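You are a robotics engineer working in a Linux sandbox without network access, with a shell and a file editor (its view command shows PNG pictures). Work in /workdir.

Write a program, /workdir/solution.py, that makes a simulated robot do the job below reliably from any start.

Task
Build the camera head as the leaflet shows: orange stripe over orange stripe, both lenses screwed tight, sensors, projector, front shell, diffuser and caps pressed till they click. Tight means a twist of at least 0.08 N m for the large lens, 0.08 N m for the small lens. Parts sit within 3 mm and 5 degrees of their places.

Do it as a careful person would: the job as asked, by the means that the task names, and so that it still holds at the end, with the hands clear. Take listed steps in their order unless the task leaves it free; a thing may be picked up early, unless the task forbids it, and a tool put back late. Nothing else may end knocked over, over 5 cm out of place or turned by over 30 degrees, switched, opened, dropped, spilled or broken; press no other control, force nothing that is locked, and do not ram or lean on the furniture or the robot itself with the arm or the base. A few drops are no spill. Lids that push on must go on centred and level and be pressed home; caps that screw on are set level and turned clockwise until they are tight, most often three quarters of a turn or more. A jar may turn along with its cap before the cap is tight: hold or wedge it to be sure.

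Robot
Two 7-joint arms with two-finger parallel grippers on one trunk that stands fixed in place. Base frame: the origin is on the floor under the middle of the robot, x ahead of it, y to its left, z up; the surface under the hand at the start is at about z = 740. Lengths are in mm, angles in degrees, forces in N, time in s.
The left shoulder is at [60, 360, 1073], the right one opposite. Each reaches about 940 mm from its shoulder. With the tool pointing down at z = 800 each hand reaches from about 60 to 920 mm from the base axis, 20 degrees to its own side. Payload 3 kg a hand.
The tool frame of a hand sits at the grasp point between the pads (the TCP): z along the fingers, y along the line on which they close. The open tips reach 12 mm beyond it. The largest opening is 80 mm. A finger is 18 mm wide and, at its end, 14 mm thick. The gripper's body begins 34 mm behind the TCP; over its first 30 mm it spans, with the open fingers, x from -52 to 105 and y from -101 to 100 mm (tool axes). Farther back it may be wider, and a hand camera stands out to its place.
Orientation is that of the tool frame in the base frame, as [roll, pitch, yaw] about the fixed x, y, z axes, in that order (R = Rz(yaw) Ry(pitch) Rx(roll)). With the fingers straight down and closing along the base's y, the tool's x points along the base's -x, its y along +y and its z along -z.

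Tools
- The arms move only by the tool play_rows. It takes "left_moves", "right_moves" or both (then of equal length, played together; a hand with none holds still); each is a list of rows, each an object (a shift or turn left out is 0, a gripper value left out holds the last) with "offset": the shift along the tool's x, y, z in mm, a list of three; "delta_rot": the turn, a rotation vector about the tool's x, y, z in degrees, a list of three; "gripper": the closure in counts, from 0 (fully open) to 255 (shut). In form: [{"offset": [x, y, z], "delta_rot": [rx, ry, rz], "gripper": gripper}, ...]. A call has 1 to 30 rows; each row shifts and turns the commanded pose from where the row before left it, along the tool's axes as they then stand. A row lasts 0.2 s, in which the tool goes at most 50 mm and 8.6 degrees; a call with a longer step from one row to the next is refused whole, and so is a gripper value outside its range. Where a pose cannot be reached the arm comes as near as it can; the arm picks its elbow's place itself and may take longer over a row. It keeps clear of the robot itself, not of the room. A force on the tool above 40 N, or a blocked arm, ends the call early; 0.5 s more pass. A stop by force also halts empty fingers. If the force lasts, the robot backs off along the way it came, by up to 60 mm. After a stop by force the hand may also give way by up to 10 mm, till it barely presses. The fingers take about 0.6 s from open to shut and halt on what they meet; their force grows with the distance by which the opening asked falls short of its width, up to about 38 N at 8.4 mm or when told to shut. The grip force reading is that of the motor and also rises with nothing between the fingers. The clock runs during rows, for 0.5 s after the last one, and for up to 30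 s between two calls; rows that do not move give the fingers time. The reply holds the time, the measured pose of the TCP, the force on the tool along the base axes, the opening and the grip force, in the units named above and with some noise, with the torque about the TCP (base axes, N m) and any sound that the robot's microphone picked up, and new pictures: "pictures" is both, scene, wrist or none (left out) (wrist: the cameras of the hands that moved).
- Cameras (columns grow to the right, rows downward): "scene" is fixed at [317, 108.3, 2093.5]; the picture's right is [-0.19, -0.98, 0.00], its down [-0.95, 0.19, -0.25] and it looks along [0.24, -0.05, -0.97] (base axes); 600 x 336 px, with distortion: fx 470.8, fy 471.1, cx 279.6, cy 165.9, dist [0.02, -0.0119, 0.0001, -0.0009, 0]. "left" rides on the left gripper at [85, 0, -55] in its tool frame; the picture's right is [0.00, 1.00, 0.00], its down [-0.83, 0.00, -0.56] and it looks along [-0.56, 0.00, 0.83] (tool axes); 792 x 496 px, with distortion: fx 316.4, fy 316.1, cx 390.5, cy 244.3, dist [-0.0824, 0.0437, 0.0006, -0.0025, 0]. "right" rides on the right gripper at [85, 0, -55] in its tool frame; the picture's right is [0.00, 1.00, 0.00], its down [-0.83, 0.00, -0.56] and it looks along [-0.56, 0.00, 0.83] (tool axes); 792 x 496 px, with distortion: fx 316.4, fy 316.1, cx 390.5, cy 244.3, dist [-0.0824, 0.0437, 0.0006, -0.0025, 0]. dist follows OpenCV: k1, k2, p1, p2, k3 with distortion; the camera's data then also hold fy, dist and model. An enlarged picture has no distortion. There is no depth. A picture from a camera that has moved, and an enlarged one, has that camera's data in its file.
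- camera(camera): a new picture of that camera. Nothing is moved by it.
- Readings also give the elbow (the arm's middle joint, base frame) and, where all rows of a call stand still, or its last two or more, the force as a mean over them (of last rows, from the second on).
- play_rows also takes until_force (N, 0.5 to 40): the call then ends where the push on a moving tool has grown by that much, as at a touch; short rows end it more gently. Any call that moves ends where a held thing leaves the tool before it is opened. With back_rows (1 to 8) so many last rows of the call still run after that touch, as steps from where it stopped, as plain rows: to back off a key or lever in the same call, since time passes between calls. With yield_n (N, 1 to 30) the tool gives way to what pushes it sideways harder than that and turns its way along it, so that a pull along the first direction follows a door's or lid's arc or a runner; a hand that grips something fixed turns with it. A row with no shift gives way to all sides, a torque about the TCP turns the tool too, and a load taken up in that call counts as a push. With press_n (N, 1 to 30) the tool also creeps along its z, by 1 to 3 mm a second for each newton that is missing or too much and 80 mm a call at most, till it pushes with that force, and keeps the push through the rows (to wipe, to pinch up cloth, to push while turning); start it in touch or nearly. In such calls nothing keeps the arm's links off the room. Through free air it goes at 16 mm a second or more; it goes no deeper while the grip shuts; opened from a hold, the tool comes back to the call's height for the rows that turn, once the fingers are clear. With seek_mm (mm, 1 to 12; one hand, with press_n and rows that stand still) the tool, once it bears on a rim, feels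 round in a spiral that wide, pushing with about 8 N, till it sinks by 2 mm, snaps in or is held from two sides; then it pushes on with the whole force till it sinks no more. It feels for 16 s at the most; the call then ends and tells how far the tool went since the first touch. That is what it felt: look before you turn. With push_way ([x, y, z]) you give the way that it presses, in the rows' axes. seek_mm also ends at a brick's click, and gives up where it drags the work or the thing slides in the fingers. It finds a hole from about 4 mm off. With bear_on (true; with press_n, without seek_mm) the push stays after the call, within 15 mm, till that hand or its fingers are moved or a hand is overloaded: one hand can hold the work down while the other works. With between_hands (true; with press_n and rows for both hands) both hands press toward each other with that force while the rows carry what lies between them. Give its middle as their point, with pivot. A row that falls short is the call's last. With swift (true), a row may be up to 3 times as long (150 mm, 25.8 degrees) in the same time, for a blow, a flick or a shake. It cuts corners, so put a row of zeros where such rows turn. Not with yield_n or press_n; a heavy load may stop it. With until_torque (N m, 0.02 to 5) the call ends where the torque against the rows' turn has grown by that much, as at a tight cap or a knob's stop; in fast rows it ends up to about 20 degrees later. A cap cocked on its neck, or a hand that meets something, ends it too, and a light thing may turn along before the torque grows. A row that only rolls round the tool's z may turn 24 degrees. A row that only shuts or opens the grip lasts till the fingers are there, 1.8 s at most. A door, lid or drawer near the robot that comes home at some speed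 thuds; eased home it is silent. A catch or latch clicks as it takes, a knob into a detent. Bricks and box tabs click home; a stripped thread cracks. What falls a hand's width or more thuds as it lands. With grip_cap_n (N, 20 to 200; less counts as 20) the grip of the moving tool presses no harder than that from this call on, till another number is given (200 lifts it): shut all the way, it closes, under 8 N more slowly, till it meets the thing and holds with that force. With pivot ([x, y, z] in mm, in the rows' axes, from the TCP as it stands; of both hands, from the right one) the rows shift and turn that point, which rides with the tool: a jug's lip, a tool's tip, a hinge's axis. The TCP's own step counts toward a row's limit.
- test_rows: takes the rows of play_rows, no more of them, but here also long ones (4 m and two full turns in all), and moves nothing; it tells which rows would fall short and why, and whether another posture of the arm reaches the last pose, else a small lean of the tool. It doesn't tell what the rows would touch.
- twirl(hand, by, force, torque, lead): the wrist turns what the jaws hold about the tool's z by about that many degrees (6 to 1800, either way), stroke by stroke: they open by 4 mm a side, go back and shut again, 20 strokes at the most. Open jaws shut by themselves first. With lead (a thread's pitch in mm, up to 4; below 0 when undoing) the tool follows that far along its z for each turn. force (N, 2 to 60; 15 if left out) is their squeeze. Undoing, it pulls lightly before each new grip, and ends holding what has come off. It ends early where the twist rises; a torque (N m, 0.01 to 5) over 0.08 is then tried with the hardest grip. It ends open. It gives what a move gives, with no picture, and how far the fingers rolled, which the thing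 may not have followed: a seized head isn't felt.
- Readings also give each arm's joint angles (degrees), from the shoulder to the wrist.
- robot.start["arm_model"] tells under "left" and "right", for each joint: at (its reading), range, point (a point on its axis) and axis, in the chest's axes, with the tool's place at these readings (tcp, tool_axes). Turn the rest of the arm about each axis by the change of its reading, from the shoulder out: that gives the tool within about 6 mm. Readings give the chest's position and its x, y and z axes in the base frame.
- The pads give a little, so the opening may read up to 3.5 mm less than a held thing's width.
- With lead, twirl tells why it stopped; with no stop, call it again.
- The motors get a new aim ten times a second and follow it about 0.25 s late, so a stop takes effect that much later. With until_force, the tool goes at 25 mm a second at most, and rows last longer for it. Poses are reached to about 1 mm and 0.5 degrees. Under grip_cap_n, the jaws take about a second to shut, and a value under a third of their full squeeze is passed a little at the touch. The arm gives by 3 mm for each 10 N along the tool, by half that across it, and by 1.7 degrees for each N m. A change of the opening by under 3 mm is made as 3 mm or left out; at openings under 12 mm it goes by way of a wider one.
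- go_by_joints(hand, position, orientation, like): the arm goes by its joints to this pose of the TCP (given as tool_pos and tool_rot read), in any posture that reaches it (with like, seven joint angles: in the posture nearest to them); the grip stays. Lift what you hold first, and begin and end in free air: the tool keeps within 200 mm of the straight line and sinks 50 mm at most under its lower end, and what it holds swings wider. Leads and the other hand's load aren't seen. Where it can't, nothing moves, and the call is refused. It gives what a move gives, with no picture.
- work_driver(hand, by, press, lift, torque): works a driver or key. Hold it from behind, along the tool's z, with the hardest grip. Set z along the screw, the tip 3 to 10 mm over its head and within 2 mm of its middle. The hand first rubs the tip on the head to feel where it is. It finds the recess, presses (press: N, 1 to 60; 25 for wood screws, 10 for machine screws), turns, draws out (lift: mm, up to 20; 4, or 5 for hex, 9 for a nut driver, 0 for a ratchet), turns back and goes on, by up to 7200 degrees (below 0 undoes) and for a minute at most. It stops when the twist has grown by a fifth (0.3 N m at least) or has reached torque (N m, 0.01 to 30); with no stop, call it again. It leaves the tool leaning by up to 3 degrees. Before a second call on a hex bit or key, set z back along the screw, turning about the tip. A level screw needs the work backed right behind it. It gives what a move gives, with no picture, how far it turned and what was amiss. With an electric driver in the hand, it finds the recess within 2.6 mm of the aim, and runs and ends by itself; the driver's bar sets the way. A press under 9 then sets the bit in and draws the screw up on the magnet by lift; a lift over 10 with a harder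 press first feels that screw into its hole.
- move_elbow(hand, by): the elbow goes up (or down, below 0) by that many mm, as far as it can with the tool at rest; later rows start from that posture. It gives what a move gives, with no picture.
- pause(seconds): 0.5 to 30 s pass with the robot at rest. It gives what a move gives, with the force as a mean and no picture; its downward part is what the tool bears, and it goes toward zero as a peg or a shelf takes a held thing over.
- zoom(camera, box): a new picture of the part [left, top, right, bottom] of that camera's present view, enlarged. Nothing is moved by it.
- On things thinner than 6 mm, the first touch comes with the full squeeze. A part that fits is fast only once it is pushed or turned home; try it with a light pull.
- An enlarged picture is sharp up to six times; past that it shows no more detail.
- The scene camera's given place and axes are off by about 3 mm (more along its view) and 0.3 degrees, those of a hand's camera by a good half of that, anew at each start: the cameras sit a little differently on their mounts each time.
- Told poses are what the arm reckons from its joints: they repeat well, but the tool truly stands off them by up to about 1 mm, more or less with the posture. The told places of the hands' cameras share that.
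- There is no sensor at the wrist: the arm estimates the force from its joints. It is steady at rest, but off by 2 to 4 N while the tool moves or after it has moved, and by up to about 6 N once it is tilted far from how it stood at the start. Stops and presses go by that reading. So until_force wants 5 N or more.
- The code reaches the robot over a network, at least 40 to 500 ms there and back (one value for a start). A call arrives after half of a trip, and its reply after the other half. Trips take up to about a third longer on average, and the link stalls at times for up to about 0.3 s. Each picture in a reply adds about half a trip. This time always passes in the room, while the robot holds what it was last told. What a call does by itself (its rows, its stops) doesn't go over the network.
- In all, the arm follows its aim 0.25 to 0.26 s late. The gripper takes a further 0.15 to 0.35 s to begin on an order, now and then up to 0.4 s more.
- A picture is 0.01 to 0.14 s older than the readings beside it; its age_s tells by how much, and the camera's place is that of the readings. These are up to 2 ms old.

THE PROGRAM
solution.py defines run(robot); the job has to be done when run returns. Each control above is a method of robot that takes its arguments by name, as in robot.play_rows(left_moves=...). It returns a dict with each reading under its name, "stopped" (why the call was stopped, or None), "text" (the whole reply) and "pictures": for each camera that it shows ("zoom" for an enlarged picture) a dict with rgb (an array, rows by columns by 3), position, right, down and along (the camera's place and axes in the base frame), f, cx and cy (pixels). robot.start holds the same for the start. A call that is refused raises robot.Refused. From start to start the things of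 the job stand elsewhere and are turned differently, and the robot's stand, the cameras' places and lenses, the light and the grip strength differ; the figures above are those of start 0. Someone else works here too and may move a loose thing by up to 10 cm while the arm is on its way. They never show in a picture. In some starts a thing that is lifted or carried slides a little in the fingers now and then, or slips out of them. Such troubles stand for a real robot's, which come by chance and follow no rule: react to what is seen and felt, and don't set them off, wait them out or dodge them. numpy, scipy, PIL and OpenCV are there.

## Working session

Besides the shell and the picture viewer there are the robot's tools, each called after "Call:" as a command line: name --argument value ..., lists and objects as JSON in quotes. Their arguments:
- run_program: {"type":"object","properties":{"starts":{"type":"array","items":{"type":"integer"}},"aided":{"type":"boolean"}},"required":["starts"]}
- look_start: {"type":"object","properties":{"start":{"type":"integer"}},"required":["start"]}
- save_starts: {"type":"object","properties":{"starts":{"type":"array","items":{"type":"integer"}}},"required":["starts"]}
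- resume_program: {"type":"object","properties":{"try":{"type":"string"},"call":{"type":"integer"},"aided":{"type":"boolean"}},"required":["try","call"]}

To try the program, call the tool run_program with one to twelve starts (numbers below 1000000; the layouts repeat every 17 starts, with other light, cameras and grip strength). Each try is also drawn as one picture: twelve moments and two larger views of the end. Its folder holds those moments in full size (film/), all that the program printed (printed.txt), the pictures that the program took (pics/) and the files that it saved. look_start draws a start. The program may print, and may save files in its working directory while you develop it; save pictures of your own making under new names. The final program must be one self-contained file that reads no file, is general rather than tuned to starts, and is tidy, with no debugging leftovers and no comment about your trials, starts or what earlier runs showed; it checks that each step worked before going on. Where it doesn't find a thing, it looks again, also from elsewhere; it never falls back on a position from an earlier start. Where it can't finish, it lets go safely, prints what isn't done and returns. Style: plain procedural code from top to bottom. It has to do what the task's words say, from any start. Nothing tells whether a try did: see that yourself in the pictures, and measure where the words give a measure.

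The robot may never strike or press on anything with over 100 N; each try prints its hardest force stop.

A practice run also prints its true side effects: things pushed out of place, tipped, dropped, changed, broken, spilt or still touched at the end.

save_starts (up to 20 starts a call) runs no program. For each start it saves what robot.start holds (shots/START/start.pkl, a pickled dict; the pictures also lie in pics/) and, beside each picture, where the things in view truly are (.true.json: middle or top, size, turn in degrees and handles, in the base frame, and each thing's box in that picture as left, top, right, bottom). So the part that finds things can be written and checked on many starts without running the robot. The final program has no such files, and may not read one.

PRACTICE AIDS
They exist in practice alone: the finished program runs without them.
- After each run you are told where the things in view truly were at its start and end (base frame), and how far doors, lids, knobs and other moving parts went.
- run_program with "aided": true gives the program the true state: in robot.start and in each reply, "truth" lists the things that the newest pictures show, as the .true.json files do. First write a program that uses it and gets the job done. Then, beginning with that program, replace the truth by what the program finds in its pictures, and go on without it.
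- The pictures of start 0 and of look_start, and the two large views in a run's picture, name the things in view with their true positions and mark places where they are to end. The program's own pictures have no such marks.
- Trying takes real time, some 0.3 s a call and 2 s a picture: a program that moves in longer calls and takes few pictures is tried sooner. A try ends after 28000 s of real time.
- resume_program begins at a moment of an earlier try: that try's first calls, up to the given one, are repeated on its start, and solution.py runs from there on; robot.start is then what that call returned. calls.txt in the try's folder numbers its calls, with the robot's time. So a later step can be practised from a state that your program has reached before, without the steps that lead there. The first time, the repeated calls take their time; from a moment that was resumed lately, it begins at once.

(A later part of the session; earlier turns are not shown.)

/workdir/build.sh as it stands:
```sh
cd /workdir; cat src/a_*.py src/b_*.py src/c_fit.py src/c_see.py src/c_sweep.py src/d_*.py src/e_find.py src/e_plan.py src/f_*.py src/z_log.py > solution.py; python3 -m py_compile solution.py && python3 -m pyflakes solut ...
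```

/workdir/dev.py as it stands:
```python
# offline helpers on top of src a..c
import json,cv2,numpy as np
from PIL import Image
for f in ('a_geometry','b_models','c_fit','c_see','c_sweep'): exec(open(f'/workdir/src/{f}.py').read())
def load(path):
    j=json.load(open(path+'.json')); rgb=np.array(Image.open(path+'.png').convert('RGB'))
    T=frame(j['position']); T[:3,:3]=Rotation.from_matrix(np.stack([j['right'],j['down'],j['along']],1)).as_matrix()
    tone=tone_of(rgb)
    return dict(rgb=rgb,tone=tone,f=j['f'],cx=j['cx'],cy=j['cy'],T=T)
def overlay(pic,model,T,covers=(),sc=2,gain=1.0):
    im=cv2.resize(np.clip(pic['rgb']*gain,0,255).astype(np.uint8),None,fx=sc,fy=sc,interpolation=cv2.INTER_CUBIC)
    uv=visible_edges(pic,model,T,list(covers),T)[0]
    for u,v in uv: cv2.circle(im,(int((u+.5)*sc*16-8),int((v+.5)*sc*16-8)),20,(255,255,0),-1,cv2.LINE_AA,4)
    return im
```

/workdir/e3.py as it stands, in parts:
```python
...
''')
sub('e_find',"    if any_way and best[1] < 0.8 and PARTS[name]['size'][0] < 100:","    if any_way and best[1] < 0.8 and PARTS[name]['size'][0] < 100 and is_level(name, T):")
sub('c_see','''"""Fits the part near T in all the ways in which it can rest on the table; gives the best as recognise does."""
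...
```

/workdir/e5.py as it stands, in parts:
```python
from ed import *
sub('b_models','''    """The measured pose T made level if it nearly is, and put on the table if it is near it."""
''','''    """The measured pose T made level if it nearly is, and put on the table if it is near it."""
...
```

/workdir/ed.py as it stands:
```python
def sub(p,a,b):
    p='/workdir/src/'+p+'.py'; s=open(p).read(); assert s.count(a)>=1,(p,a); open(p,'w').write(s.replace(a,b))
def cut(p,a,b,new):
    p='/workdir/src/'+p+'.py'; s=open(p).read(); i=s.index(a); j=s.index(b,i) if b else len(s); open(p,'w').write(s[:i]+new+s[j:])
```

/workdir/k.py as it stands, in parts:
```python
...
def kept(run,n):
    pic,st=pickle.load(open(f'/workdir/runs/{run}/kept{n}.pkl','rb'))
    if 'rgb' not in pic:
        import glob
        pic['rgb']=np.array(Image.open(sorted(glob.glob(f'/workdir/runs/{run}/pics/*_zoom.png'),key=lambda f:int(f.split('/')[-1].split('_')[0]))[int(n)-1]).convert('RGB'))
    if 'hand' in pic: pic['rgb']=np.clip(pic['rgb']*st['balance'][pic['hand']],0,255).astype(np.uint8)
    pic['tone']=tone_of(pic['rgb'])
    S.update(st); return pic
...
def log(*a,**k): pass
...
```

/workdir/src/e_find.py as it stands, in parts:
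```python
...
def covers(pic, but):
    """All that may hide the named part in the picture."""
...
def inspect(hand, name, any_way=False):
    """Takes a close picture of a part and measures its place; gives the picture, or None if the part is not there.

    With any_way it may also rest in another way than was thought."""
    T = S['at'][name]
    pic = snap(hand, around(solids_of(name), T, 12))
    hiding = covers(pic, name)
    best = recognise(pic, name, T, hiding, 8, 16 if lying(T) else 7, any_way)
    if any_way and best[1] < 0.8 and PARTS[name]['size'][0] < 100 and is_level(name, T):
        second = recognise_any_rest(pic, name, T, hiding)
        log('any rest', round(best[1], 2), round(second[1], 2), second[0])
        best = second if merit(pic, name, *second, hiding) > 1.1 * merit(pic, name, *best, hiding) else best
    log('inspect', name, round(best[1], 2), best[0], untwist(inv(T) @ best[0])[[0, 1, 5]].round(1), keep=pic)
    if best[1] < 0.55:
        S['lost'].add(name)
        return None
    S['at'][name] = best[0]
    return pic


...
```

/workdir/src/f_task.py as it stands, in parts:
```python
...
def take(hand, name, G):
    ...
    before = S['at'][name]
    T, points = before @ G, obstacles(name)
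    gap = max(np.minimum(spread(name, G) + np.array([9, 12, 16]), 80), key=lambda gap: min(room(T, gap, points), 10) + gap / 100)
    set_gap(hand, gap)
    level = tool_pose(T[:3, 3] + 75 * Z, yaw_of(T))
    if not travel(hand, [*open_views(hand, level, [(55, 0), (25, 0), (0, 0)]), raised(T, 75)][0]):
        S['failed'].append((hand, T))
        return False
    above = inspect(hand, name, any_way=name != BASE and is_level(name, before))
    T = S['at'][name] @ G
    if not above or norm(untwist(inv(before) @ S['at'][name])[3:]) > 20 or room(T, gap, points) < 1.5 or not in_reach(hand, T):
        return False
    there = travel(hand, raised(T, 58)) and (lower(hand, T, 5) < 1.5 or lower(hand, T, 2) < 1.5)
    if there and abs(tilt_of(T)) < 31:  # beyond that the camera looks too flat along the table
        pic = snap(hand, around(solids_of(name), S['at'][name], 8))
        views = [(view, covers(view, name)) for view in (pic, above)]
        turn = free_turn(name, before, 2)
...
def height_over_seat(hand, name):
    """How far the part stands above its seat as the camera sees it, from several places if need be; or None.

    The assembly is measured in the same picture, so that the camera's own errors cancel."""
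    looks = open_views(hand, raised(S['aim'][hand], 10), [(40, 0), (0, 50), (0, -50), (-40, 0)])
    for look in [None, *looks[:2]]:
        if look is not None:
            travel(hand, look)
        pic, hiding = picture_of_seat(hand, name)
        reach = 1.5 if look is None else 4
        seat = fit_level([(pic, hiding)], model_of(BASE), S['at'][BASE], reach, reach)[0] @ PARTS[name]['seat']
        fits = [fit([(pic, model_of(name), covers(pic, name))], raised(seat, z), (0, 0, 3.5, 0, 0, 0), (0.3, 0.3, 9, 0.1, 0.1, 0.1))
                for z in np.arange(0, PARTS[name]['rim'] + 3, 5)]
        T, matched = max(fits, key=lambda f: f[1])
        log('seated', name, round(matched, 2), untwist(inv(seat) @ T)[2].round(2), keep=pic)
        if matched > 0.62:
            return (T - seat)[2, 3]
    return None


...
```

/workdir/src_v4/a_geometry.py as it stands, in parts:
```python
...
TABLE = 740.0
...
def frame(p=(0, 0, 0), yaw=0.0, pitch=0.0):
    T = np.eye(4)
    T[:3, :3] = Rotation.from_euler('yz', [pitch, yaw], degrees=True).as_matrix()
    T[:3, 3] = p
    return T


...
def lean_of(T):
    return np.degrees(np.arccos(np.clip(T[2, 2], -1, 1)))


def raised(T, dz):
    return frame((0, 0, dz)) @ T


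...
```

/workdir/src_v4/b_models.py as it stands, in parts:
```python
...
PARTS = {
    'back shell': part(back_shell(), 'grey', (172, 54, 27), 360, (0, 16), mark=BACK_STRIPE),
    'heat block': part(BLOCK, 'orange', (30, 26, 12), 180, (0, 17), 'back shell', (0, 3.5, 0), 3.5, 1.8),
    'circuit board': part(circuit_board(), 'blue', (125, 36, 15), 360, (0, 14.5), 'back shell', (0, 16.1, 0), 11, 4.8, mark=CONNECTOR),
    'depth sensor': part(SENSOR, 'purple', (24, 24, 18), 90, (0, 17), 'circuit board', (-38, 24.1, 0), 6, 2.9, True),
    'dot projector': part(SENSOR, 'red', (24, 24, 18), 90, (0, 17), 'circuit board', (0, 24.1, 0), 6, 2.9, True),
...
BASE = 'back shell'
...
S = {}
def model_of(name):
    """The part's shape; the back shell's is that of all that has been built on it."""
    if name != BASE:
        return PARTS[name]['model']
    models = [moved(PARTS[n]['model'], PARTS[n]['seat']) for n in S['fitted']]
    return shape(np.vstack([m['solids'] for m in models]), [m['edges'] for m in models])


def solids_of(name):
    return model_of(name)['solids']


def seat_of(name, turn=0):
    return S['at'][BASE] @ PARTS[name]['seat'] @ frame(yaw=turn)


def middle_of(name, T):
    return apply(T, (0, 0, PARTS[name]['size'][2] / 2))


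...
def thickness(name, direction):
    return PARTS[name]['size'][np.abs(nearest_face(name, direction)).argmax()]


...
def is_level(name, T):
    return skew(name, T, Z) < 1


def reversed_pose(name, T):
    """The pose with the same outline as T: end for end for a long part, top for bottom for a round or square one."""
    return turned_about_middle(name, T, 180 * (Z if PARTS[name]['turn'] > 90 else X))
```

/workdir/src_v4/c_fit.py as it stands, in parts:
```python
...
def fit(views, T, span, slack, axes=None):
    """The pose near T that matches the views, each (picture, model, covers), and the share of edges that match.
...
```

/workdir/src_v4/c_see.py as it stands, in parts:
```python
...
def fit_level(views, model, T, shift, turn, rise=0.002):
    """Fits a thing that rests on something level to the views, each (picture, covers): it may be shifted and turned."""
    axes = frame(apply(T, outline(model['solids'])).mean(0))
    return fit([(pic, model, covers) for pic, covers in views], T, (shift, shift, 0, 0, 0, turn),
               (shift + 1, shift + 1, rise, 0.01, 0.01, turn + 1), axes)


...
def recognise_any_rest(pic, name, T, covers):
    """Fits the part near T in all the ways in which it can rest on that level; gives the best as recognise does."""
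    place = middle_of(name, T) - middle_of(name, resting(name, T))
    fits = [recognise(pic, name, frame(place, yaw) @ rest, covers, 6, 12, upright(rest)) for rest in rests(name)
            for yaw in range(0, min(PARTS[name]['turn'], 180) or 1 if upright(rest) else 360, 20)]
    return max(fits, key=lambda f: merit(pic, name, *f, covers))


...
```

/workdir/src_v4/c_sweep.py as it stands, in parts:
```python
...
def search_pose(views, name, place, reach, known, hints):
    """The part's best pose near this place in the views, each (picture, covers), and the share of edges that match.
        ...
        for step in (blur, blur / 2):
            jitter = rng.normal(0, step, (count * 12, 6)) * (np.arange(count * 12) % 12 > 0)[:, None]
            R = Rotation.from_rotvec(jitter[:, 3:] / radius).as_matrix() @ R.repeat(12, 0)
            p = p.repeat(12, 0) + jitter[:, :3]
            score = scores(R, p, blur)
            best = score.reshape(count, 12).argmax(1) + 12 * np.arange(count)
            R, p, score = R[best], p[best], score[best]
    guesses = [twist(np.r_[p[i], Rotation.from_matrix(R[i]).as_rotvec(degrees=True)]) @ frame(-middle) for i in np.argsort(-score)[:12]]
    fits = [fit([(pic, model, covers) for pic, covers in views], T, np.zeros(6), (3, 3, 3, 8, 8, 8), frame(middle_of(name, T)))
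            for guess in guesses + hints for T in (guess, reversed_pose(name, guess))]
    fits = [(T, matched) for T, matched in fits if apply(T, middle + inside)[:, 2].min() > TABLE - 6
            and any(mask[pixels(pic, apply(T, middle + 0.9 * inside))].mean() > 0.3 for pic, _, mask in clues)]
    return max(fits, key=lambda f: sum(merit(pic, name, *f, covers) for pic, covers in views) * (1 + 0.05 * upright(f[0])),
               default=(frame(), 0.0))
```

View /workdir/pics/a.png

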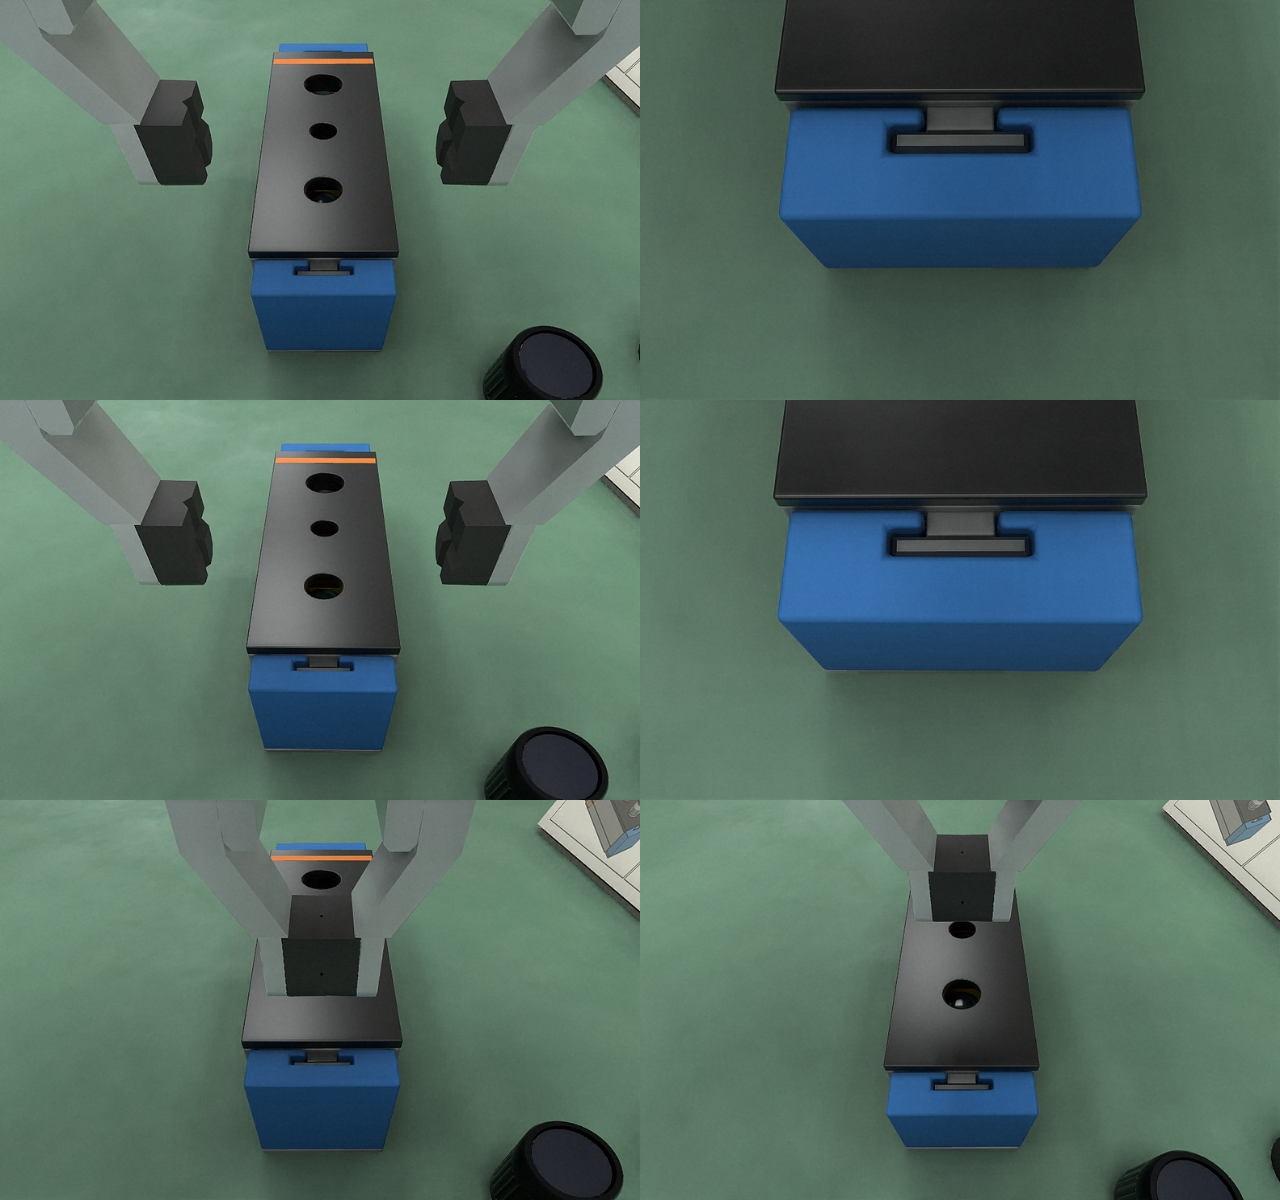

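```bash
cd /workdir && cat src/c_fit.py | sed -n 1,170p
```

```text
# ---------------------------------------------------------------- fitting a shape to the edges in a picture


def project(pic, points):
    C = apply(inv(pic['T']), points)
    return pic['f'] * C[..., :2] / np.maximum(C[..., 2:], 1.0) + (pic['cx'], pic['cy'])


def on_plane(pic, uv, z):
    """Where the rays through these pixels meet the level plane at the height z."""
    uv = (np.asarray(uv, float) - (pic['cx'], pic['cy'])) / pic['f']
    rays = np.concatenate([uv, np.ones_like(uv[..., :1])], -1) @ pic['T'][:3, :3].T
    eye = pic['T'][:3, 3]
    return eye + rays * (z - eye[2]) / np.minimum(rays[..., 2:], -1e-3)


def hidden(points, eye, solids, T, grow):
    """Which of the points the solids at the pose T hide from the eye."""
    points, eye = apply(inv(T), points), apply(inv(T), eye)
    d = eye - points
    d[np.abs(d) < 1e-6] = 1e-6
    out = np.zeros(len(points), bool)
    for x, y, hx, hy, z0, z1, is_round in solids:
        a = (np.array([x - hx, y - hy, z0]) - grow - points) / d
        b = (np.array([x + hx, y + hy, z1]) + grow - points) / d
        near, far = np.minimum(a, b).max(1), np.maximum(a, b).min(1)
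        if is_round:
            e = points[:, :2] - (x, y)
            dd = (d[:, :2] ** 2).sum(1)
            mid = -(e * d[:, :2]).sum(1) / dd
            half = np.sqrt(np.maximum(mid ** 2 - ((e ** 2).sum(1) - (hx + grow) ** 2) / dd, 0))
            near, far = np.maximum(near, mid - half), np.minimum(far, mid + half)
        out |= np.maximum(near, 0) < np.minimum(far, 1)
    return out


def contour(model, eye):
    """Points, directions and weights of the model's edges as they show from the eye, in the model's frame."""
    E = model['edges']
    points, along, n1, n2, r = E[:, :3], E[:, 3:6], E[:, 6:9], E[:, 9:12], E[:, 12:]
    view = unit(eye - points)
    a, b = (n1 * view).sum(1) > 0, (n2 * view).sum(1) > 0
    out = unit(np.cross(along, view))
    out *= np.sign((out * (n1 + n2)).sum(1, keepdims=True))
    crease = a & b
    out[crease] = unit(n1 + n2)[crease]
    points, along, weight = [points + r * out], [along], [np.where(crease & (r[:, 0] > 0), 0.3, 1.0) * (a | b)]
    for x, y, radius, _, z0, z1, is_round in model['solids']:
        if is_round:
            e = eye[:2] - (x, y)
            spread = np.arccos(radius / max(norm(e), radius))
            z = np.linspace(z0 + 0.7, z1 - 0.7, 2 + int((z1 - z0) / 1.6))
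            for angle in np.arctan2(e[1], e[0]) + np.array([-spread, spread]):
                points.append(np.stack([0 * z + x + radius * np.cos(angle), 0 * z + y + radius * np.sin(angle), z], 1))
                along.append(np.tile(Z, (len(z), 1)))
                weight.append(np.full(len(z), float(spread > 0.3)))
    return np.vstack(points), np.vstack(along), np.concatenate(weight)


def visible_edges(pic, model, T, covers, pivot):
    """The edge samples in view: pixels, normals, weights, pixels per mm, and their shift for a twist about pivot."""
    eye = pic['T'][:3, 3]
    points, along, weight = contour(model, apply(inv(T), eye))
    points, along = apply(T, points), along @ T[:3, :3].T
    uv = project(pic, points)
    height, width = pic['tone'].shape[:2]
    scale = pic['f'] / norm(points - eye, axis=1)
    tangent = project(pic, points + along) - uv
    keep = (weight > 0) & (uv > 4).all(1) & (uv < (width - 5, height - 5)).all(1) & (norm(tangent, axis=1) > 0.25 * scale)
    keep &= ~hidden(points, eye, model['solids'], T, -0.45)
    for solids, at in covers:
        keep &= ~hidden(points, eye, solids, at, 0.8)
    points, uv, weight, scale = points[keep], uv[keep], weight[keep], scale[keep]
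    normal = unit(tangent[keep])[:, ::-1] * (1, -1)
    local = apply(inv(pivot), points)
    shifts = [((project(pic, apply(pivot @ twist(0.01 * d), local)) - uv) * normal).sum(1) / 0.01 for d in np.eye(6)]
    return uv, normal, weight, scale, np.array(shifts).T


def edge_profiles(pic, uv, normal, reach):
    """How strongly the colour changes across each edge sample, from -reach to reach pixels, in units of the grain."""
    s = np.arange(-reach - 1, reach + 2)
    tangent = normal[:, ::-1] * (1, -1)
    total = 0
    for k in (-3, -1.5, 0, 1.5, 3):
        at = (uv + k * tangent)[:, None] + s[None, :, None] * normal[:, None]
        total = total + cv2.remap(pic['tone'], at.astype(np.float32), None, cv2.INTER_LINEAR, borderMode=cv2.BORDER_REPLICATE)
    return norm(total[:, 2:] - total[:, :-2], axis=2) / 5


def tone_of(rgb):
    """The picture smoothed a little and scaled so that its grain gives changes of about 1 in the edge profiles."""
    tone = cv2.GaussianBlur(np.sqrt(rgb.astype(np.float32) + 8), (0, 0), 0.9)
    streaks = cv2.blur(tone, (7, 1))
    return tone / max(np.percentile(norm(streaks[2::4] - streaks[:-2:4], axis=2), 40), 0.03)


def nearest_edges(strength, sigma):
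    """For each profile the offset of its best peak near the middle, and how clear that peak is (0 to 1)."""
    reach = strength.shape[1] // 2
    s = np.arange(-reach, reach + 1)
    peak = np.zeros(strength.shape, bool)
    peak[:, 1:-1] = (strength[:, 1:-1] >= strength[:, :-2]) & (strength[:, 1:-1] > strength[:, 2:])
    score = peak * strength / (strength + 15) * np.exp(-0.5 * (s / sigma[:, None]) ** 2)
    best = np.clip(score.argmax(1), 1, 2 * reach - 1)
    rows = np.arange(len(best))
    a, b, c = strength[rows, best - 1], strength[rows, best], strength[rows, best + 1]
    offset = s[best] + np.clip(0.5 * (a - c) / np.minimum(a - 2 * b + c, -1e-6), -0.5, 0.5)
    contrast = np.maximum(b - np.minimum(strength[:, :4].mean(1), strength[:, -4:].mean(1)), 0) / (1.8 + 0.15 * b)
    return offset, contrast ** 4 / (contrast ** 4 + 1) * (score.max(1) > 0)


def search_edges(pic, model, T, covers, pivot, span):
    """The twist within +-span, out of a grid, that lays the most edge samples on edges of the picture.

    An edge counts by how much it stands out from the calmer of its two sides."""
    uv, normal, weight, scale, shifts = visible_edges(pic, model, T, covers, pivot)
    if len(uv) < 15:
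        return np.zeros(6)
    pixels = np.sqrt((shifts ** 2).mean(0)) * span
    step = max(0.2 * scale.mean(), 1.0)
    while np.prod(2 * np.ceil(pixels / step) + 1) > 12000:
        step *= 1.2
    axes = [np.linspace(-s, s, 2 * int(np.ceil(p / step)) + 1) for s, p in zip(span, pixels)]
    grid = np.array(list(itertools.product(*axes)))
    aside = int(2 * step + scale.mean()) + 2
    reach = int((np.abs(shifts) @ span).max()) + 2
    strength = edge_profiles(pic, uv, normal, reach + aside) ** 2
    strength = cv2.GaussianBlur(strength / (strength + 25), (0, 0), sigmaX=step, sigmaY=1e-3)
    strength = strength[:, aside:-aside] - np.minimum(strength[:, :-2 * aside], strength[:, 2 * aside:])
    index = np.rint(grid @ shifts.T).astype(int) + reach
    score = strength[np.arange(len(uv)), index] @ weight
    return grid[np.argmax(score * (1 - 0.03 * ((grid / np.maximum(span, 1e-6)) ** 2).sum(1)))]


def fit(views, T, span, slack, axes=None):
    """The pose near T that matches the views, each (picture, model, covers), and the share of edges that match.

    span is the range that is searched and slack the doubt about T, both as twists about axes (T's own by default).
    """
    pivot = T if axes is None else axes
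    local = inv(pivot) @ T
    span, slack = np.array(span, float), np.array(slack, float)
    d = np.zeros(6)
    for share in (1.0, 0.3) if span.any() else ():
        at = pivot @ twist(d)
        d = d + search_edges(views[0][0], views[0][1], at @ local, views[0][2], at, share * span)
    matched = 0.0
    for sigma in (0.9, 0.6, 0.4, 0.3, 0.3, 0.25):
        H, g = np.diag(1 / slack ** 2), -d / slack ** 2
        hits = total = 0.0
        at = pivot @ twist(d)
        for pic, model, covers in views:
            uv, normal, weight, scale, shifts = visible_edges(pic, model, at @ local, covers, at)
            if len(uv) < 15:
                continue
            width = np.maximum(sigma * scale, 1.2)
            error, clear = nearest_edges(edge_profiles(pic, uv, normal, int(3 * width.max()) + 4), width)
            w = weight * clear / (1 + (2 * error / width) ** 2) / (0.3 * scale) ** 2
            H, g = H + shifts.T @ (shifts * w[:, None]), g + shifts.T @ (w * error)
            hits += (weight * (np.abs(error) < 1.2 * width) * np.minimum(1.3 * clear, 1)).sum()
            total += weight.sum()
        d = d + np.linalg.solve(H, g)
        matched = hits / max(total, 1)
    return pivot @ twist(d) @ local, matched
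```

```bash
cd /workdir && cat > st.py <<'EOF'
import sys,glob,re
sys.argv=['x']; __name__='lib'
exec(open('/workdir/k.py').read())
rows=[]
for f in sorted(glob.glob('runs/04[25]_*/log.txt')):
    for l in open(f):
        m=re.match(r'\d+ seated ([a-z ]+) (\S+) (\S+) #(\d+)',l)
        if m: rows.append((f.split('/')[1],m[1],float(m[2]),float(m[3]),m[4]))
def measure(pic,name,rise,xy):
    hiding=covers(pic,BASE)+[(solids_of(name),seat_of(name))]
    seat=fit_level([(pic,hiding)],model_of(BASE),S['at'][BASE],2.5,1.5,rise)[0]@PARTS[name]['seat']
    fits=[fit([(pic,model_of(name),covers(pic,name))],raised(seat,z),(0,0,3.5,0,0,0),(xy,xy,9,0.1,0.1,0.1)) for z in np.arange(0,min(PARTS[name]['rim']+3,12),5)]
    T,m=max(fits,key=lambda f:f[1]); return (T-seat)[2,3],m
out={}
for run,name,m,z,n in rows:
    pic=kept(run,n); S['held']=None
    r=[measure(pic,name,*v) for v in ((0.002,0.3),(1.5,0.3),(1.5,0.7))]
    out.setdefault(name.split()[-1],[]).append([x for p in r for x in p])
    if any(abs(p[0])>1.3 or p[1]<0.65 for p in r): print(run,name,n,m,z,np.round(r,2).tolist())
for k,v in out.items(): v=np.array(v); print(k,len(v),np.median(v,0).round(2),np.percentile(np.abs(v[:,::2]),90,axis=0).round(2))
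EOF
time python3 st.py
```

```text
042_start1028 large cap 137 0.97 2.88 [[2.88, 0.97], [2.23, 0.97], [2.26, 0.97]]
042_start1061 heat block 18 0.76 0.69 [[0.75, 0.76], [0.69, 0.94], [1.37, 0.94]]
042_start1061 second bumper 108 0.92 0.88 [[0.88, 0.92], [0.82, 0.85], [1.42, 0.92]]
045_start181 circuit board 25 0.96 1.24 [[1.39, 0.96], [-0.14, 0.96], [-0.14, 0.96]]
045_start181 second bumper 77 0.71 -2.74 [[-3.31, 0.65], [-1.09, 1.0], [-1.23, 1.0]]
045_start181 second bumper 84 0.69 -2.85 [[-3.0, 0.65], [-0.59, 0.94], [-0.92, 0.9]]
045_start181 second bumper 93 0.66 -3.64 [[-3.67, 0.66], [-0.47, 0.91], [-0.62, 0.91]]
045_start181 second bumper 103 0.56 39.93 [[-1.77, 0.39], [0.14, 0.92], [-0.31, 0.93]]
block 23 [0.78 0.96 0.34 0.97 0.49 0.97] [1.06 0.67 0.75]
board 23 [0.29 0.88 0.27 0.88 0.31 0.88] [0.63 0.73 0.88]
bumper 44 [-0.11  0.96 -0.01  1.    0.    0.94] [1.24 0.57 0.83]
projector 1 [ 1.08  0.97  0.7   0.98 -0.04  0.98] [1.08 0.7  0.04]
sensor 1 [1.   0.98 0.84 0.98 0.52 0.99] [1.   0.84 0.52]
cap 1 [2.88 0.97 2.23 0.97 2.26 0.97] [2.88 2.23 2.26]
real	1m7.958s
user	1m15.729s
sys	0m0.284s
```

```bash
cd /workdir && f(){ awk "/===== $2/{p=1} /===== $3/{p=0} p" runs/045_start$1/log.txt | cut -c1-130 | awk '!s[$1$2$3$4$5]++' | grep -v "lifted\|base 0\| look \|twirl\|back shell"; }; f 176 "small lens" "large lens" | head -60; echo; f 179 "small lens" "large lens" | head -44
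```

```text
510 ===== small lens [-14 -30 0 165 0 46 -14] [-25 48 49 102 -46 52 -43]
510 plan small lens True 14.1 right (90, 0)
516 any rest 0.76 0.76 (739.9 -225.3 740.0 y0.0)
516 inspect small lens 0.76 (739.9 -225.3 740.0 y0.0) [-2.5 1.7 0] #79
523 at grip True [-0.04 0.13 -0.51] #80
526 gripped 23.0 35.7
526 in hand 0.89 0.91 [-0.05 0.35 0.01] #81
527 stopped stopped in row 4 (right hand): the held thing left the tool; the commanded pose is now the measured one
527 DROPPED small lens 0.0 (740.3 -225.6 788.3 y90.0) (740.5 -225.5 763.1 y90.0)
539 close small lens 0.56 [741.1 -224.2 756.6] (743.7 -225.0 741.8 y151.0 lean11) #82
556 close small lens 0.41 [741.8 -223.9 755.9] (745.4 -224.3 741.3 y166.0 lean14) #85
569 found small lens 0.69 (735.9 -225.2 740.0 y-0.0) 2
577 close small lens 0.53 [742.2 -227 757] (746.0 -228.7 742.6 y-81.4 lean16) #90
591 close small lens 0.44 [742.7 -223.9 754.4] (746.8 -223.1 740.0 y-145.8 lean16) #93
606 close small lens 0.37 [681.2 -24.1 793.4] (682.3 -10.2 798.9 y162.4 lean111) #96
606 plan small lens True 14.6 right (0, 0)
620 inspect small lens 0.87 (739.7 -224.3 740.0 y-0.0) [3.8 0.8 0] #99
625 at grip True [-0.22 -0.2 -0.66] #100
627 gripped 23.0 36.2
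627 in hand 0.94 0.94 [-0.17 -0.45 0.12] #101
629 stopped stopped in row 4 (right hand): the held thing left the tool; the commanded pose is now the measured one
629 DROPPED small lens 0.0 (739.7 -224.7 787.5 y0.1) (739.9 -224.4 762.4 y0.2)
638 close small lens 0.56 [741 -193.2 750.2] (738.5 -195.8 764.8 y-3.7 lean166) #102
653 close small lens 0.46 [740.9 -193.1 750.3] (738.2 -195.8 764.8 y-3.6 lean165) #105
692 found small lens 0.56 (744.6 -210.8 752.0 y94.0 lean90) 7
700 close small lens 0.55 [740 -196.9 753.2] (736.9 -197.9 767.8 y39.5 lean167) #115
714 close small lens 0.41 [740.2 -196.9 753] (736.9 -197.9 767.6 y39.4 lean167) #118
728 close small lens 0.43 [682 -40.1 788.8] (680.1 -50.9 799.1 y74.5 lean133) #121
728 plan small lens False 10.3 right (-90, 90)
740 any rest 0.78 0.78 (741.0 -210.6 752.0 y91.0 lean90)
740 inspect small lens 0.78 (740.9 -210.6 752.0 y90.7 lean90) [0 3.6 0] #124
746 at grip True [-0.04 -0.09 -0.52] #125
749 gripped 29.4 35.8
749 in hand 0.93 0.93 [-0.08 -0.04 -0.05] #126
751 set down small lens (566.7 -53.4 752.0 y116.7 lean90)
756 in hand 0.82 0.84 [-0.23 0.03 -0.15] #127
764 plan small lens True 88.2 right (180, 55)
769 inspect small lens 0.82 (566.8 -53.1 752.0 y116.6 lean90) [0 -0.2 0] #128
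778 gripped 22.7 35.4
778 in hand 0.94 0.95 [-0.21 -0.82 -0.07] #129
779 set down small lens (580.0 -40.0 740.0 y-63.3)
791 in hand 0.93 1.0 [-0.3 -0.82 -0.59] #130
799 plan small lens True 16.0 right (-165, 0)
804 inspect small lens 0.81 (580.6 -39.8 740.0 y-63.3) [0 0.6 0] #131
810 at grip True [0.08 0.15 -0.24] #132
812 gripped 23.0 36.2
812 in hand 0.86 0.87 [-0.02 -0.03 0.06] #133
819 seat 0.86 [0.34 0 -0.31 0.02] #135
819 in hand 0.88 0.89 [-0.11 0.07 -0.08] #136
824 touch (0.0, 0.0) 4.27 [0.44 -0.04] [0.14 -0.44] [2.6 2.5 0.2] False
944 turned 0.79 (681.4 -83.6 740.0 y-93.8) #137

605 ===== small lens [0 -32 -16 165 -12 46 -6] [1 49 40 92 -38 54 -29]
605 plan small lens True 60.3 right (-180, 55)
611 inspect small lens 0.86 (638.3 -205.6 752.0 y-44.2 lean90) [0 0.2 0] #97
620 gripped 22.5 39.6
620 in hand 0.94 0.96 [-0.56 -0.8 -0.01] #98
621 set down small lens (520.0 -20.0 740.0 y-44.1)
628 in hand 0.89 1.0 [-4.71 2.94 2.93] #99
628 SLID small lens [-4.1 0.1 3.7 0 2.9 0] False
636 plan small lens True 14.1 right (180, 0)
641 any rest 0.31 0.27 (499.8 -9.4 752.0 y-23.4 lean90)
641 inspect small lens 0.31 (516.3 -14.4 770.0 y135.9) [-6.6 1.5 0] #100
654 close small lens 0.46 [501.3 13.2 751.3] (499.6 15.6 736.6 y51.6 lean12) #101
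671 close small lens 0.37 [503.4 8 753.4] (508.1 7.7 739.1 y-18.9 lean18) #104
725 found small lens 0.47 (503.4 13.5 740.0 y-0.0) 9
733 close small lens 0.51 [504.7 7.3 750.1] (517.2 15.8 750.1 y-148.9 lean90) #116
749 close small lens 0.39 [504.8 7.2 750.2] (517.5 15.3 750.4 y-155.6 lean91) #119
762 close small lens 0.34 [612.4 -114.2 800.9] (611.7 -127.7 807.4 y-113.2 lean116) #122
762 plan small lens True 15.1 right (0, 0)
774 any rest 0.46 0.81 (511.0 -5.7 752.0 y125.9 lean90)
774 inspect small lens 0.81 (511.0 -5.7 752.0 y125.9 lean90) [7.6 -19.2 94.7] #125
774 plan small lens True 88.1 right (-180, 55)
779 inspect small lens 0.85 (510.5 -6.2 752.0 y125.4 lean90) [0 0.6 0] #126
787 gripped 22.5 39.8
787 in hand 0.98 0.98 [0.49 -0.6 -0.73] #127
789 set down small lens (520.0 -20.0 740.0 y-54.5)
800 in hand 0.92 1.0 [0.29 -0.72 -2.11] #128
808 plan small lens True 15.8 right (-165, 0)
813 any rest 0.79 0.78 (519.8 -19.5 740.0 y-0.0)
813 inspect small lens 0.79 (519.8 -19.5 740.0 y-54.5) [-0.5 0.2 0] #129
820 at grip True [-0.33 0.07 0.48] #130
822 gripped 23.1 40.0
822 in hand 0.88 0.89 [0.05 -0.21 0.06] #131
830 seat 0.91 [-0.15 0.1 0.24 -0.07] #133
830 in hand 0.86 0.87 [0.04 -0.16 0.05] #134
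833 touch (0.0, 0.0) 4.45 [0.11 0.07] [0.21 0.17] [1.2 -0.9 1.9] False
954 turned 0.65 (619.3 -58.5 740.0 y81.3) #135
```

```bash
cd /workdir && python3 k.py 045_start179 98,99,101,104 && cp pics/a.png pics/b.png && python3 k.py 045_start176 82,85,102,105 && python3 -c "
from PIL import Image; import numpy as np
Image.fromarray(np.vstack([np.array(Image.open('pics/b.png')),np.array(Image.open('pics/a.png'))])).save('pics/a.png')"; cat sw.py
```

```text
import sys,re,time
args=sys.argv[1:]
sys.argv=['x']; __name__='lib'
exec(open('/workdir/k.py').read())
CASES=[('1003','front shell',(719,29,772)),('1028','diffuser',(627,-13,749)),('1001','heat block',(586,-29,752)),('1004','circuit board',(558,23,767)),('1026','circuit board',(626,-80,747)),('1034','depth sensor',(703,-39,749)),('1063','first bumper',(634,-82,812)),('1002','second bumper',(663,-14,812)),('1051','large cap',(818,48,746)),('167','first bumper',(648,-45,812))]
ims=[]
for r,name,c in CASES:
    if args and r not in args: continue
    r='038_start'+r; c=np.array(c,float)
    L=open(f'runs/{r}/log.txt').read().split('\n')
    i=max(k for k,l in enumerate(L) if 'INJECT' in l or 'DROPPED' in l or 'NOT HOME' in l)
    pics=[]
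    for l in L[i:]:
        m=re.search(r'(look|on assembly) .*#(\d+)',l)
        if not m or len(pics)>12: continue
        pic=kept(r,int(m[2])); d=unit(c-pic['T'][:3,3]); uv=project(pic,c[None])[0]; h,w=pic['rgb'].shape[:2]
        if hidden(c[None],pic['T'][:3,3],*pic['fingers'],15)[0] or not (40<uv[0]<w-40 and 30<uv[1]<h-30): continue
        if all(norm(pic['T'][:3,3]-q['T'][:3,3])>40 for _,q in pics): pics.append((d[2],pic))
    pics=[p for _,p in sorted(pics,key=lambda t:t[0])[:3]]
    S['lost']={name}; S['held']=None
    views=[(p,covers(p,name)) for p in pics]
    t=time.time()
    T,m=search_pose(views,name,c[:2]+(30,-25),95,views[0][1][1:],[])
    print(r,name,len(pics),round(m,2),(middle_of(name,T)-c).round(1),round(yaw_of(T)),round(lean_of(T)),round(time.time()-t,1),'s')
    pic=pics[0]; uv=project(pic,c[None])[0]; k=2.2/(pic['f']/norm(c-pic['T'][:3,3]))
    im=overlay(pic,model_of(name),T,views[0][1],sc=2,gain=1.3); E=(edge_distances(pic).min(0)==0)
    M=np.array([[-k/2,0,150+k*uv[0]],[0,-k/2,150+k*uv[1]]])
    ims.append(np.vstack([cv2.warpAffine(a,M,(300,300)) for a in (im,cv2.resize(np.dstack([E*np.uint8(255)]*3),None,fx=2,fy=2))]))
while len(ims)%5: ims.append(ims[0]*0)
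Image.fromarray(np.vstack([np.hstack(ims[i:i+5]) for i in range(0,len(ims),5)])).save('pics/a.png')
```

View /workdir/pics/a.png

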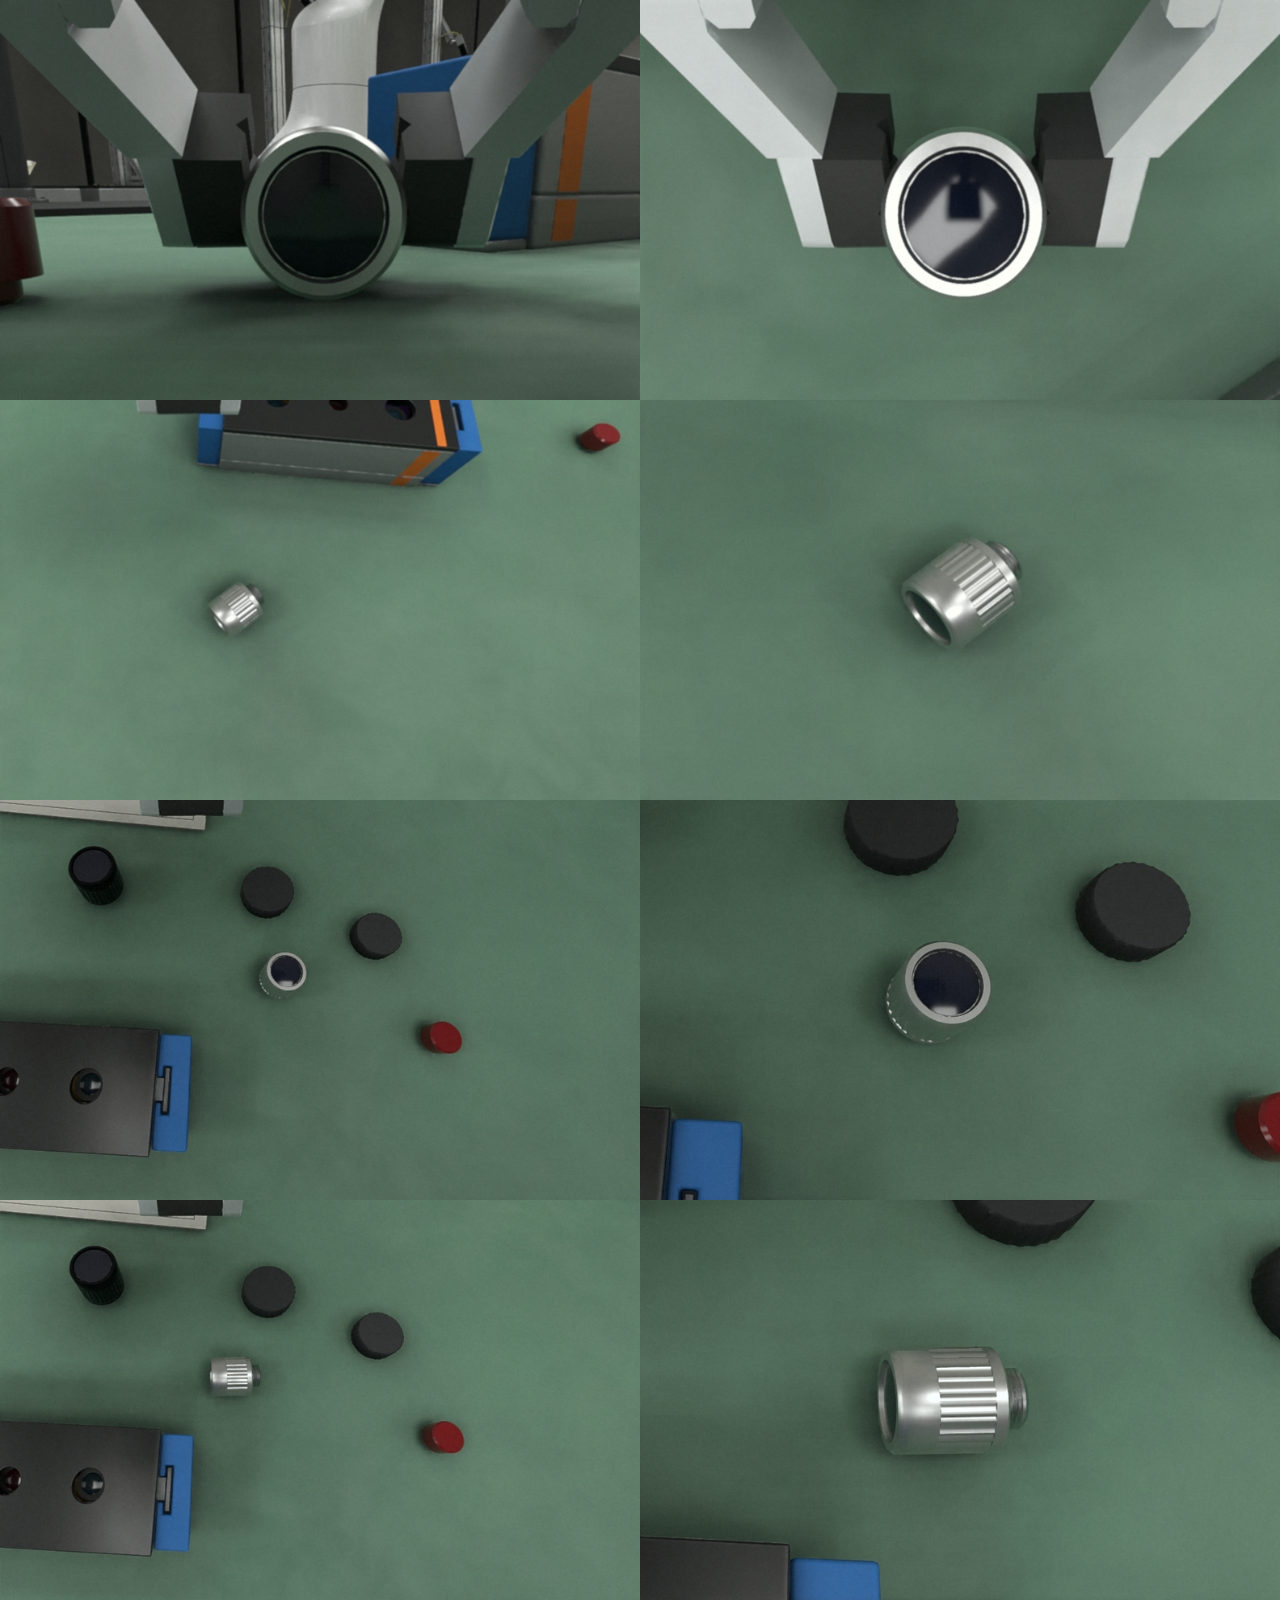

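```bash
cd /workdir && grep -h " in hand " runs/0{31,33,42,45}_*/log.txt | awk '$5>$4+0.08 && $4>0.72' | cut -d' ' -f4- | sort -r | head -40 | tr '\n' ';'
cat > /tmp/e.py <<'EOF'
from ed import *
sub('f_task', "seat = fit_level([(pic, hiding)], model_of(BASE), S['at'][BASE], reach, reach)[0]", "seat = fit_level([(pic, hiding)], model_of(BASE), S['at'][BASE], reach, reach, 1.5)[0]")
sub('f_task', "reach = 1.5 if look is None else 4", "reach = 2.5 if look is None else 4")
sub('f_task', "any_way=name != BASE and is_level(name, before))", "any_way=name != BASE and on_table(name, before))")
sub('e_find', " and PARTS[name]['size'][0] < 100 and is_level(name, T):", " and PARTS[name]['size'][0] < 100:")
sub('b_models', """def reversed_pose(name, T):""", """def on_table(name, T):
    return is_level(name, T) and middle_of(name, T)[2] < TABLE + thickness(name, T[2, :3]) / 2 + 1.5


def reversed_pose(name, T):""")
sub('c_sweep', """    fits = [fit([(pic, model, covers) for pic, covers in views], T, np.zeros(6)""", """    if PARTS[name]['size'][0] < 100:
        guesses.append(recognise_any_rest(views[0][0], name, frame((*p[score.argmax(), :2], TABLE)), views[0][1])[0])
    fits = [fit([(pic, model, covers) for pic, covers in views], T, np.zeros(6)""")
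EOF
PYTHONPATH=/workdir python3 /tmp/e.py; sh build.sh
cat > sw2.py <<'EOF'
import sys,re,time,glob
args=sys.argv[1:]
sys.argv=['x']; __name__='lib'
exec(open('/workdir/k.py').read())
for f in sorted(glob.glob('runs/04[25]_*/log.txt')):
    r=f.split('/')[1]; L=open(f).read().split('\n'); groups={}
    for i,l in enumerate(L):
        m=re.match(r'(\d+) close ([a-z ]+) (\S+) \[(.*?)\] (.*) #(\d+)',l)
        if m and m[2] in args: groups.setdefault((m[1],m[2],m[3],m[4],m[5]),[]).append((i,int(m[6])))
    for (t,name,m,c,pose),g in groups.items():
        c=np.array(c.split(),float)
        if c[0]<1: continue
        nxt=[l for l in L[g[-1][0]:] if ' inspect '+name in l][:1]
        pics=[kept(r,n) for _,n in g]; S['lost']={name}; S['held']=None
        views=[(p,covers(p,name)) for p in pics]; t0=time.time()
        zoomed=pics[0]['f']>900
        T,mm=search_pose(views,name,c[:2],10 if zoomed else 60,views[0][1][1:],[])
        print(r[4:],t,'zoom' if zoomed else 'wide',m,pose,'=>',round(mm,2),middle_of(name,T).round(),round(lean_of(T)),'|',nxt and nxt[0].split(name)[1].split('[')[0],round(time.time()-t0))
EOF
time python3 sw2.py "small lens"
```

```text
0.9 1.0 [0.54 -0.34 -0.06] #14;0.9 1.0 [-4.4 3.61 4.07] #99;0.9 0.99 [0.24 -0.28 -0.23] #17;0.89 1.0 [-4.71 2.94 2.93] #99;0.88 1.0 [1.01 -0.44 -0.15] #14;0.88 0.99 [0.37 -0.19 -0.43] #17;0.88 0.99 [-0.09 0.03 -0.22] #17;0.88 0.97 [0.42 -0.39 -0.47] #138;0.86 0.99 [0.55 -0.49 -0.66] #14;0.86 0.98 [1.13 -0.92 -0.14] #17;0.86 0.95 [0.53 -0.18 -0.87] #72;0.86 0.95 [-0.78 0.2 0.86] #84;0.85 1.0 [0.48 -0.52 -0.59] #14;0.85 1.0 [-4.09 2.67 3.37] #81;0.85 0.96 [-0.51 -0.48 -1.41] #95;0.85 0.94 [-0.86 0.25 1.24] #73;0.84 0.98 [1.47 -1.23 0.24] #144;0.84 0.93 [-0.58 0.41 1.06] #91;0.83 0.94 [0.36 -0.15 -0.42] #76;0.83 0.91 [0.81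 -0.09 0.14] #76;0.79 0.96 [1.62 -0.95 0.13] #121;0.78 0.9 [-1.16 0.42 5.06] #190;0.78 0.89 [-0.04 1.01 4.42] #99;0.74 0.91 [1.54 -0.61 -0.46] #99;start1002 1047 wide 0.89 (657.3 -34.4 790.3 y-34.0) => 0.89 [657. -34. 805.] 0 |  0.84 (657.3 -34.4 789.7 y-34.0)  10
start1002 1064 wide 0.89 (657.5 -34.2 789.7 y-34.0) => 0.9 [657. -34. 805.] 1 |  0.84 (657.3 -34.4 789.7 y-34.0)  10
start1034 721 wide 0.9 (654.2 -9.5 790.2 y-162.6) => 0.9 [654. -10. 805.] 1 |  0.87 (654.5 -9.4 790.6 y-62.1)  10
start1034 737 wide 0.92 (654.2 -9.3 790.6 y-62.1) => 0.92 [654.  -9. 806.] 1 |  0.87 (654.5 -9.4 790.6 y-62.1)  10
start1061 854 wide 0.8 (623.5 -171.5 791.3 y-149.3) => 0.8 [ 624. -172.  806.] 0 |  0.87 (623.9 -171.9 791.3 y-149.2)  10
start1061 873 wide 0.78 (623.7 -171.4 791.3 y-149.2) => 0.65 [ 624. -171.  806.] 3 |  0.87 (623.9 -171.9 791.3 y-149.2)  9
start1063 1110 wide 0.59 (581.3 8.2 740.0 y-177.9 lean15) => 0.59 [578.   7. 755.] 15 |  0.78 (575.2 5.3 740.0 y163.6)  10
start1063 1127 zoom 0.57 (574.8 7.2 741.6 y-170.0) => 0.8 [575.   6. 755.] 0 |  0.78 (575.2 5.3 740.0 y163.6)  10
start1063 1157 wide 0.7 (575.2 5.4 739.5 y163.6) => 0.72 [575.   5. 755.] 0 |  0.78 (575.2 5.3 740.0 y163.6)  9
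start1063 1174 zoom 0.67 (574.9 5.1 740.5 y163.6) => 0.67 [575.   5. 756.] 0 |  0.78 (575.2 5.3 740.0 y163.6)  9
start167 603 wide 0.87 (651.9 -25.8 790.0 y138.7) => 0.88 [652. -26. 805.] 1 |  0.9 (652.0 -25.9 789.9 y138.7)  9
start167 620 wide 0.81 (651.7 -25.3 789.9 y138.7) => 0.82 [652. -25. 805.] 1 |  0.9 (652.0 -25.9 789.9 y138.7)  10
start176 539 wide 0.56 (743.7 -225.0 741.8 y151.0 lean11) => 0.56 [ 741. -224.  757.] 11 |  0.87 (739.7 -224.3 740.0 y-0.0)  10
start176 556 wide 0.41 (745.4 -224.3 741.3 y166.0 lean14) => 0.7 [ 740. -224.  754.] 0 |  0.87 (739.7 -224.3 740.0 y-0.0)  11
start176 577 wide 0.53 (746.0 -228.7 742.6 y-81.4 lean16) => 0.55 [ 742. -224.  753.] 11 |  0.87 (739.7 -224.3 740.0 y-0.0)  10
start176 591 zoom 0.44 (746.8 -223.1 740.0 y-145.8 lean16) => 0.71 [ 740. -225.  754.] 0 |  0.87 (739.7 -224.3 740.0 y-0.0)  10
start176 606 wide 0.37 (682.3 -10.2 798.9 y162.4 lean111) => 0.34 [679. -30. 804.] 53 |  0.87 (739.7 -224.3 740.0 y-0.0)  10
start176 638 wide 0.56 (738.5 -195.8 764.8 y-3.7 lean166) => 0.62 [ 739. -197.  751.] 92 |  0.78 (740.9 -210.6 752.0 y90.7 lean90)  10
start176 653 zoom 0.46 (738.2 -195.8 764.8 y-3.6 lean165) => 0.77 [ 741. -196.  751.] 91 |  0.78 (740.9 -210.6 752.0 y90.7 lean90)  10
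start176 700 wide 0.55 (736.9 -197.9 767.8 y39.5 lean167) => 0.54 [ 739. -192.  753.] 18 |  0.78 (740.9 -210.6 752.0 y90.7 lean90)  10
start176 714 wide 0.41 (736.9 -197.9 767.6 y39.4 lean167) => 0.74 [ 741. -196.  751.] 90 |  0.78 (740.9 -210.6 752.0 y90.7 lean90)  11
start176 728 wide 0.43 (680.1 -50.9 799.1 y74.5 lean133) => 0.36 [679. -25. 796.] 113 |  0.78 (740.9 -210.6 752.0 y90.7 lean90)  9
start179 654 wide 0.46 (499.6 15.6 736.6 y51.6 lean12) => 0.49 [505.   8. 752.] 91 |  0.81 (511.0 -5.7 752.0 y125.9 lean90)  10
start179 671 wide 0.37 (508.1 7.7 739.1 y-18.9 lean18) => 0.73 [502.   7. 752.] 89 |  0.81 (511.0 -5.7 752.0 y125.9 lean90)  10
start179 733 wide 0.51 (517.2 15.8 750.1 y-148.9 lean90) => 0.5 [508.  12. 753.] 89 |  0.81 (511.0 -5.7 752.0 y125.9 lean90)  10
start179 749 zoom 0.39 (517.5 15.3 750.4 y-155.6 lean91) => 0.71 [502.   6. 752.] 91 |  0.81 (511.0 -5.7 752.0 y125.9 lean90)  10
start179 762 wide 0.34 (611.7 -127.7 807.4 y-113.2 lean116) => 0.33 [613. -97. 795.] 26 |  0.81 (511.0 -5.7 752.0 y125.9 lean90)  9
real	4m27.867s
user	4m31.050s
sys	0m14.422s
```

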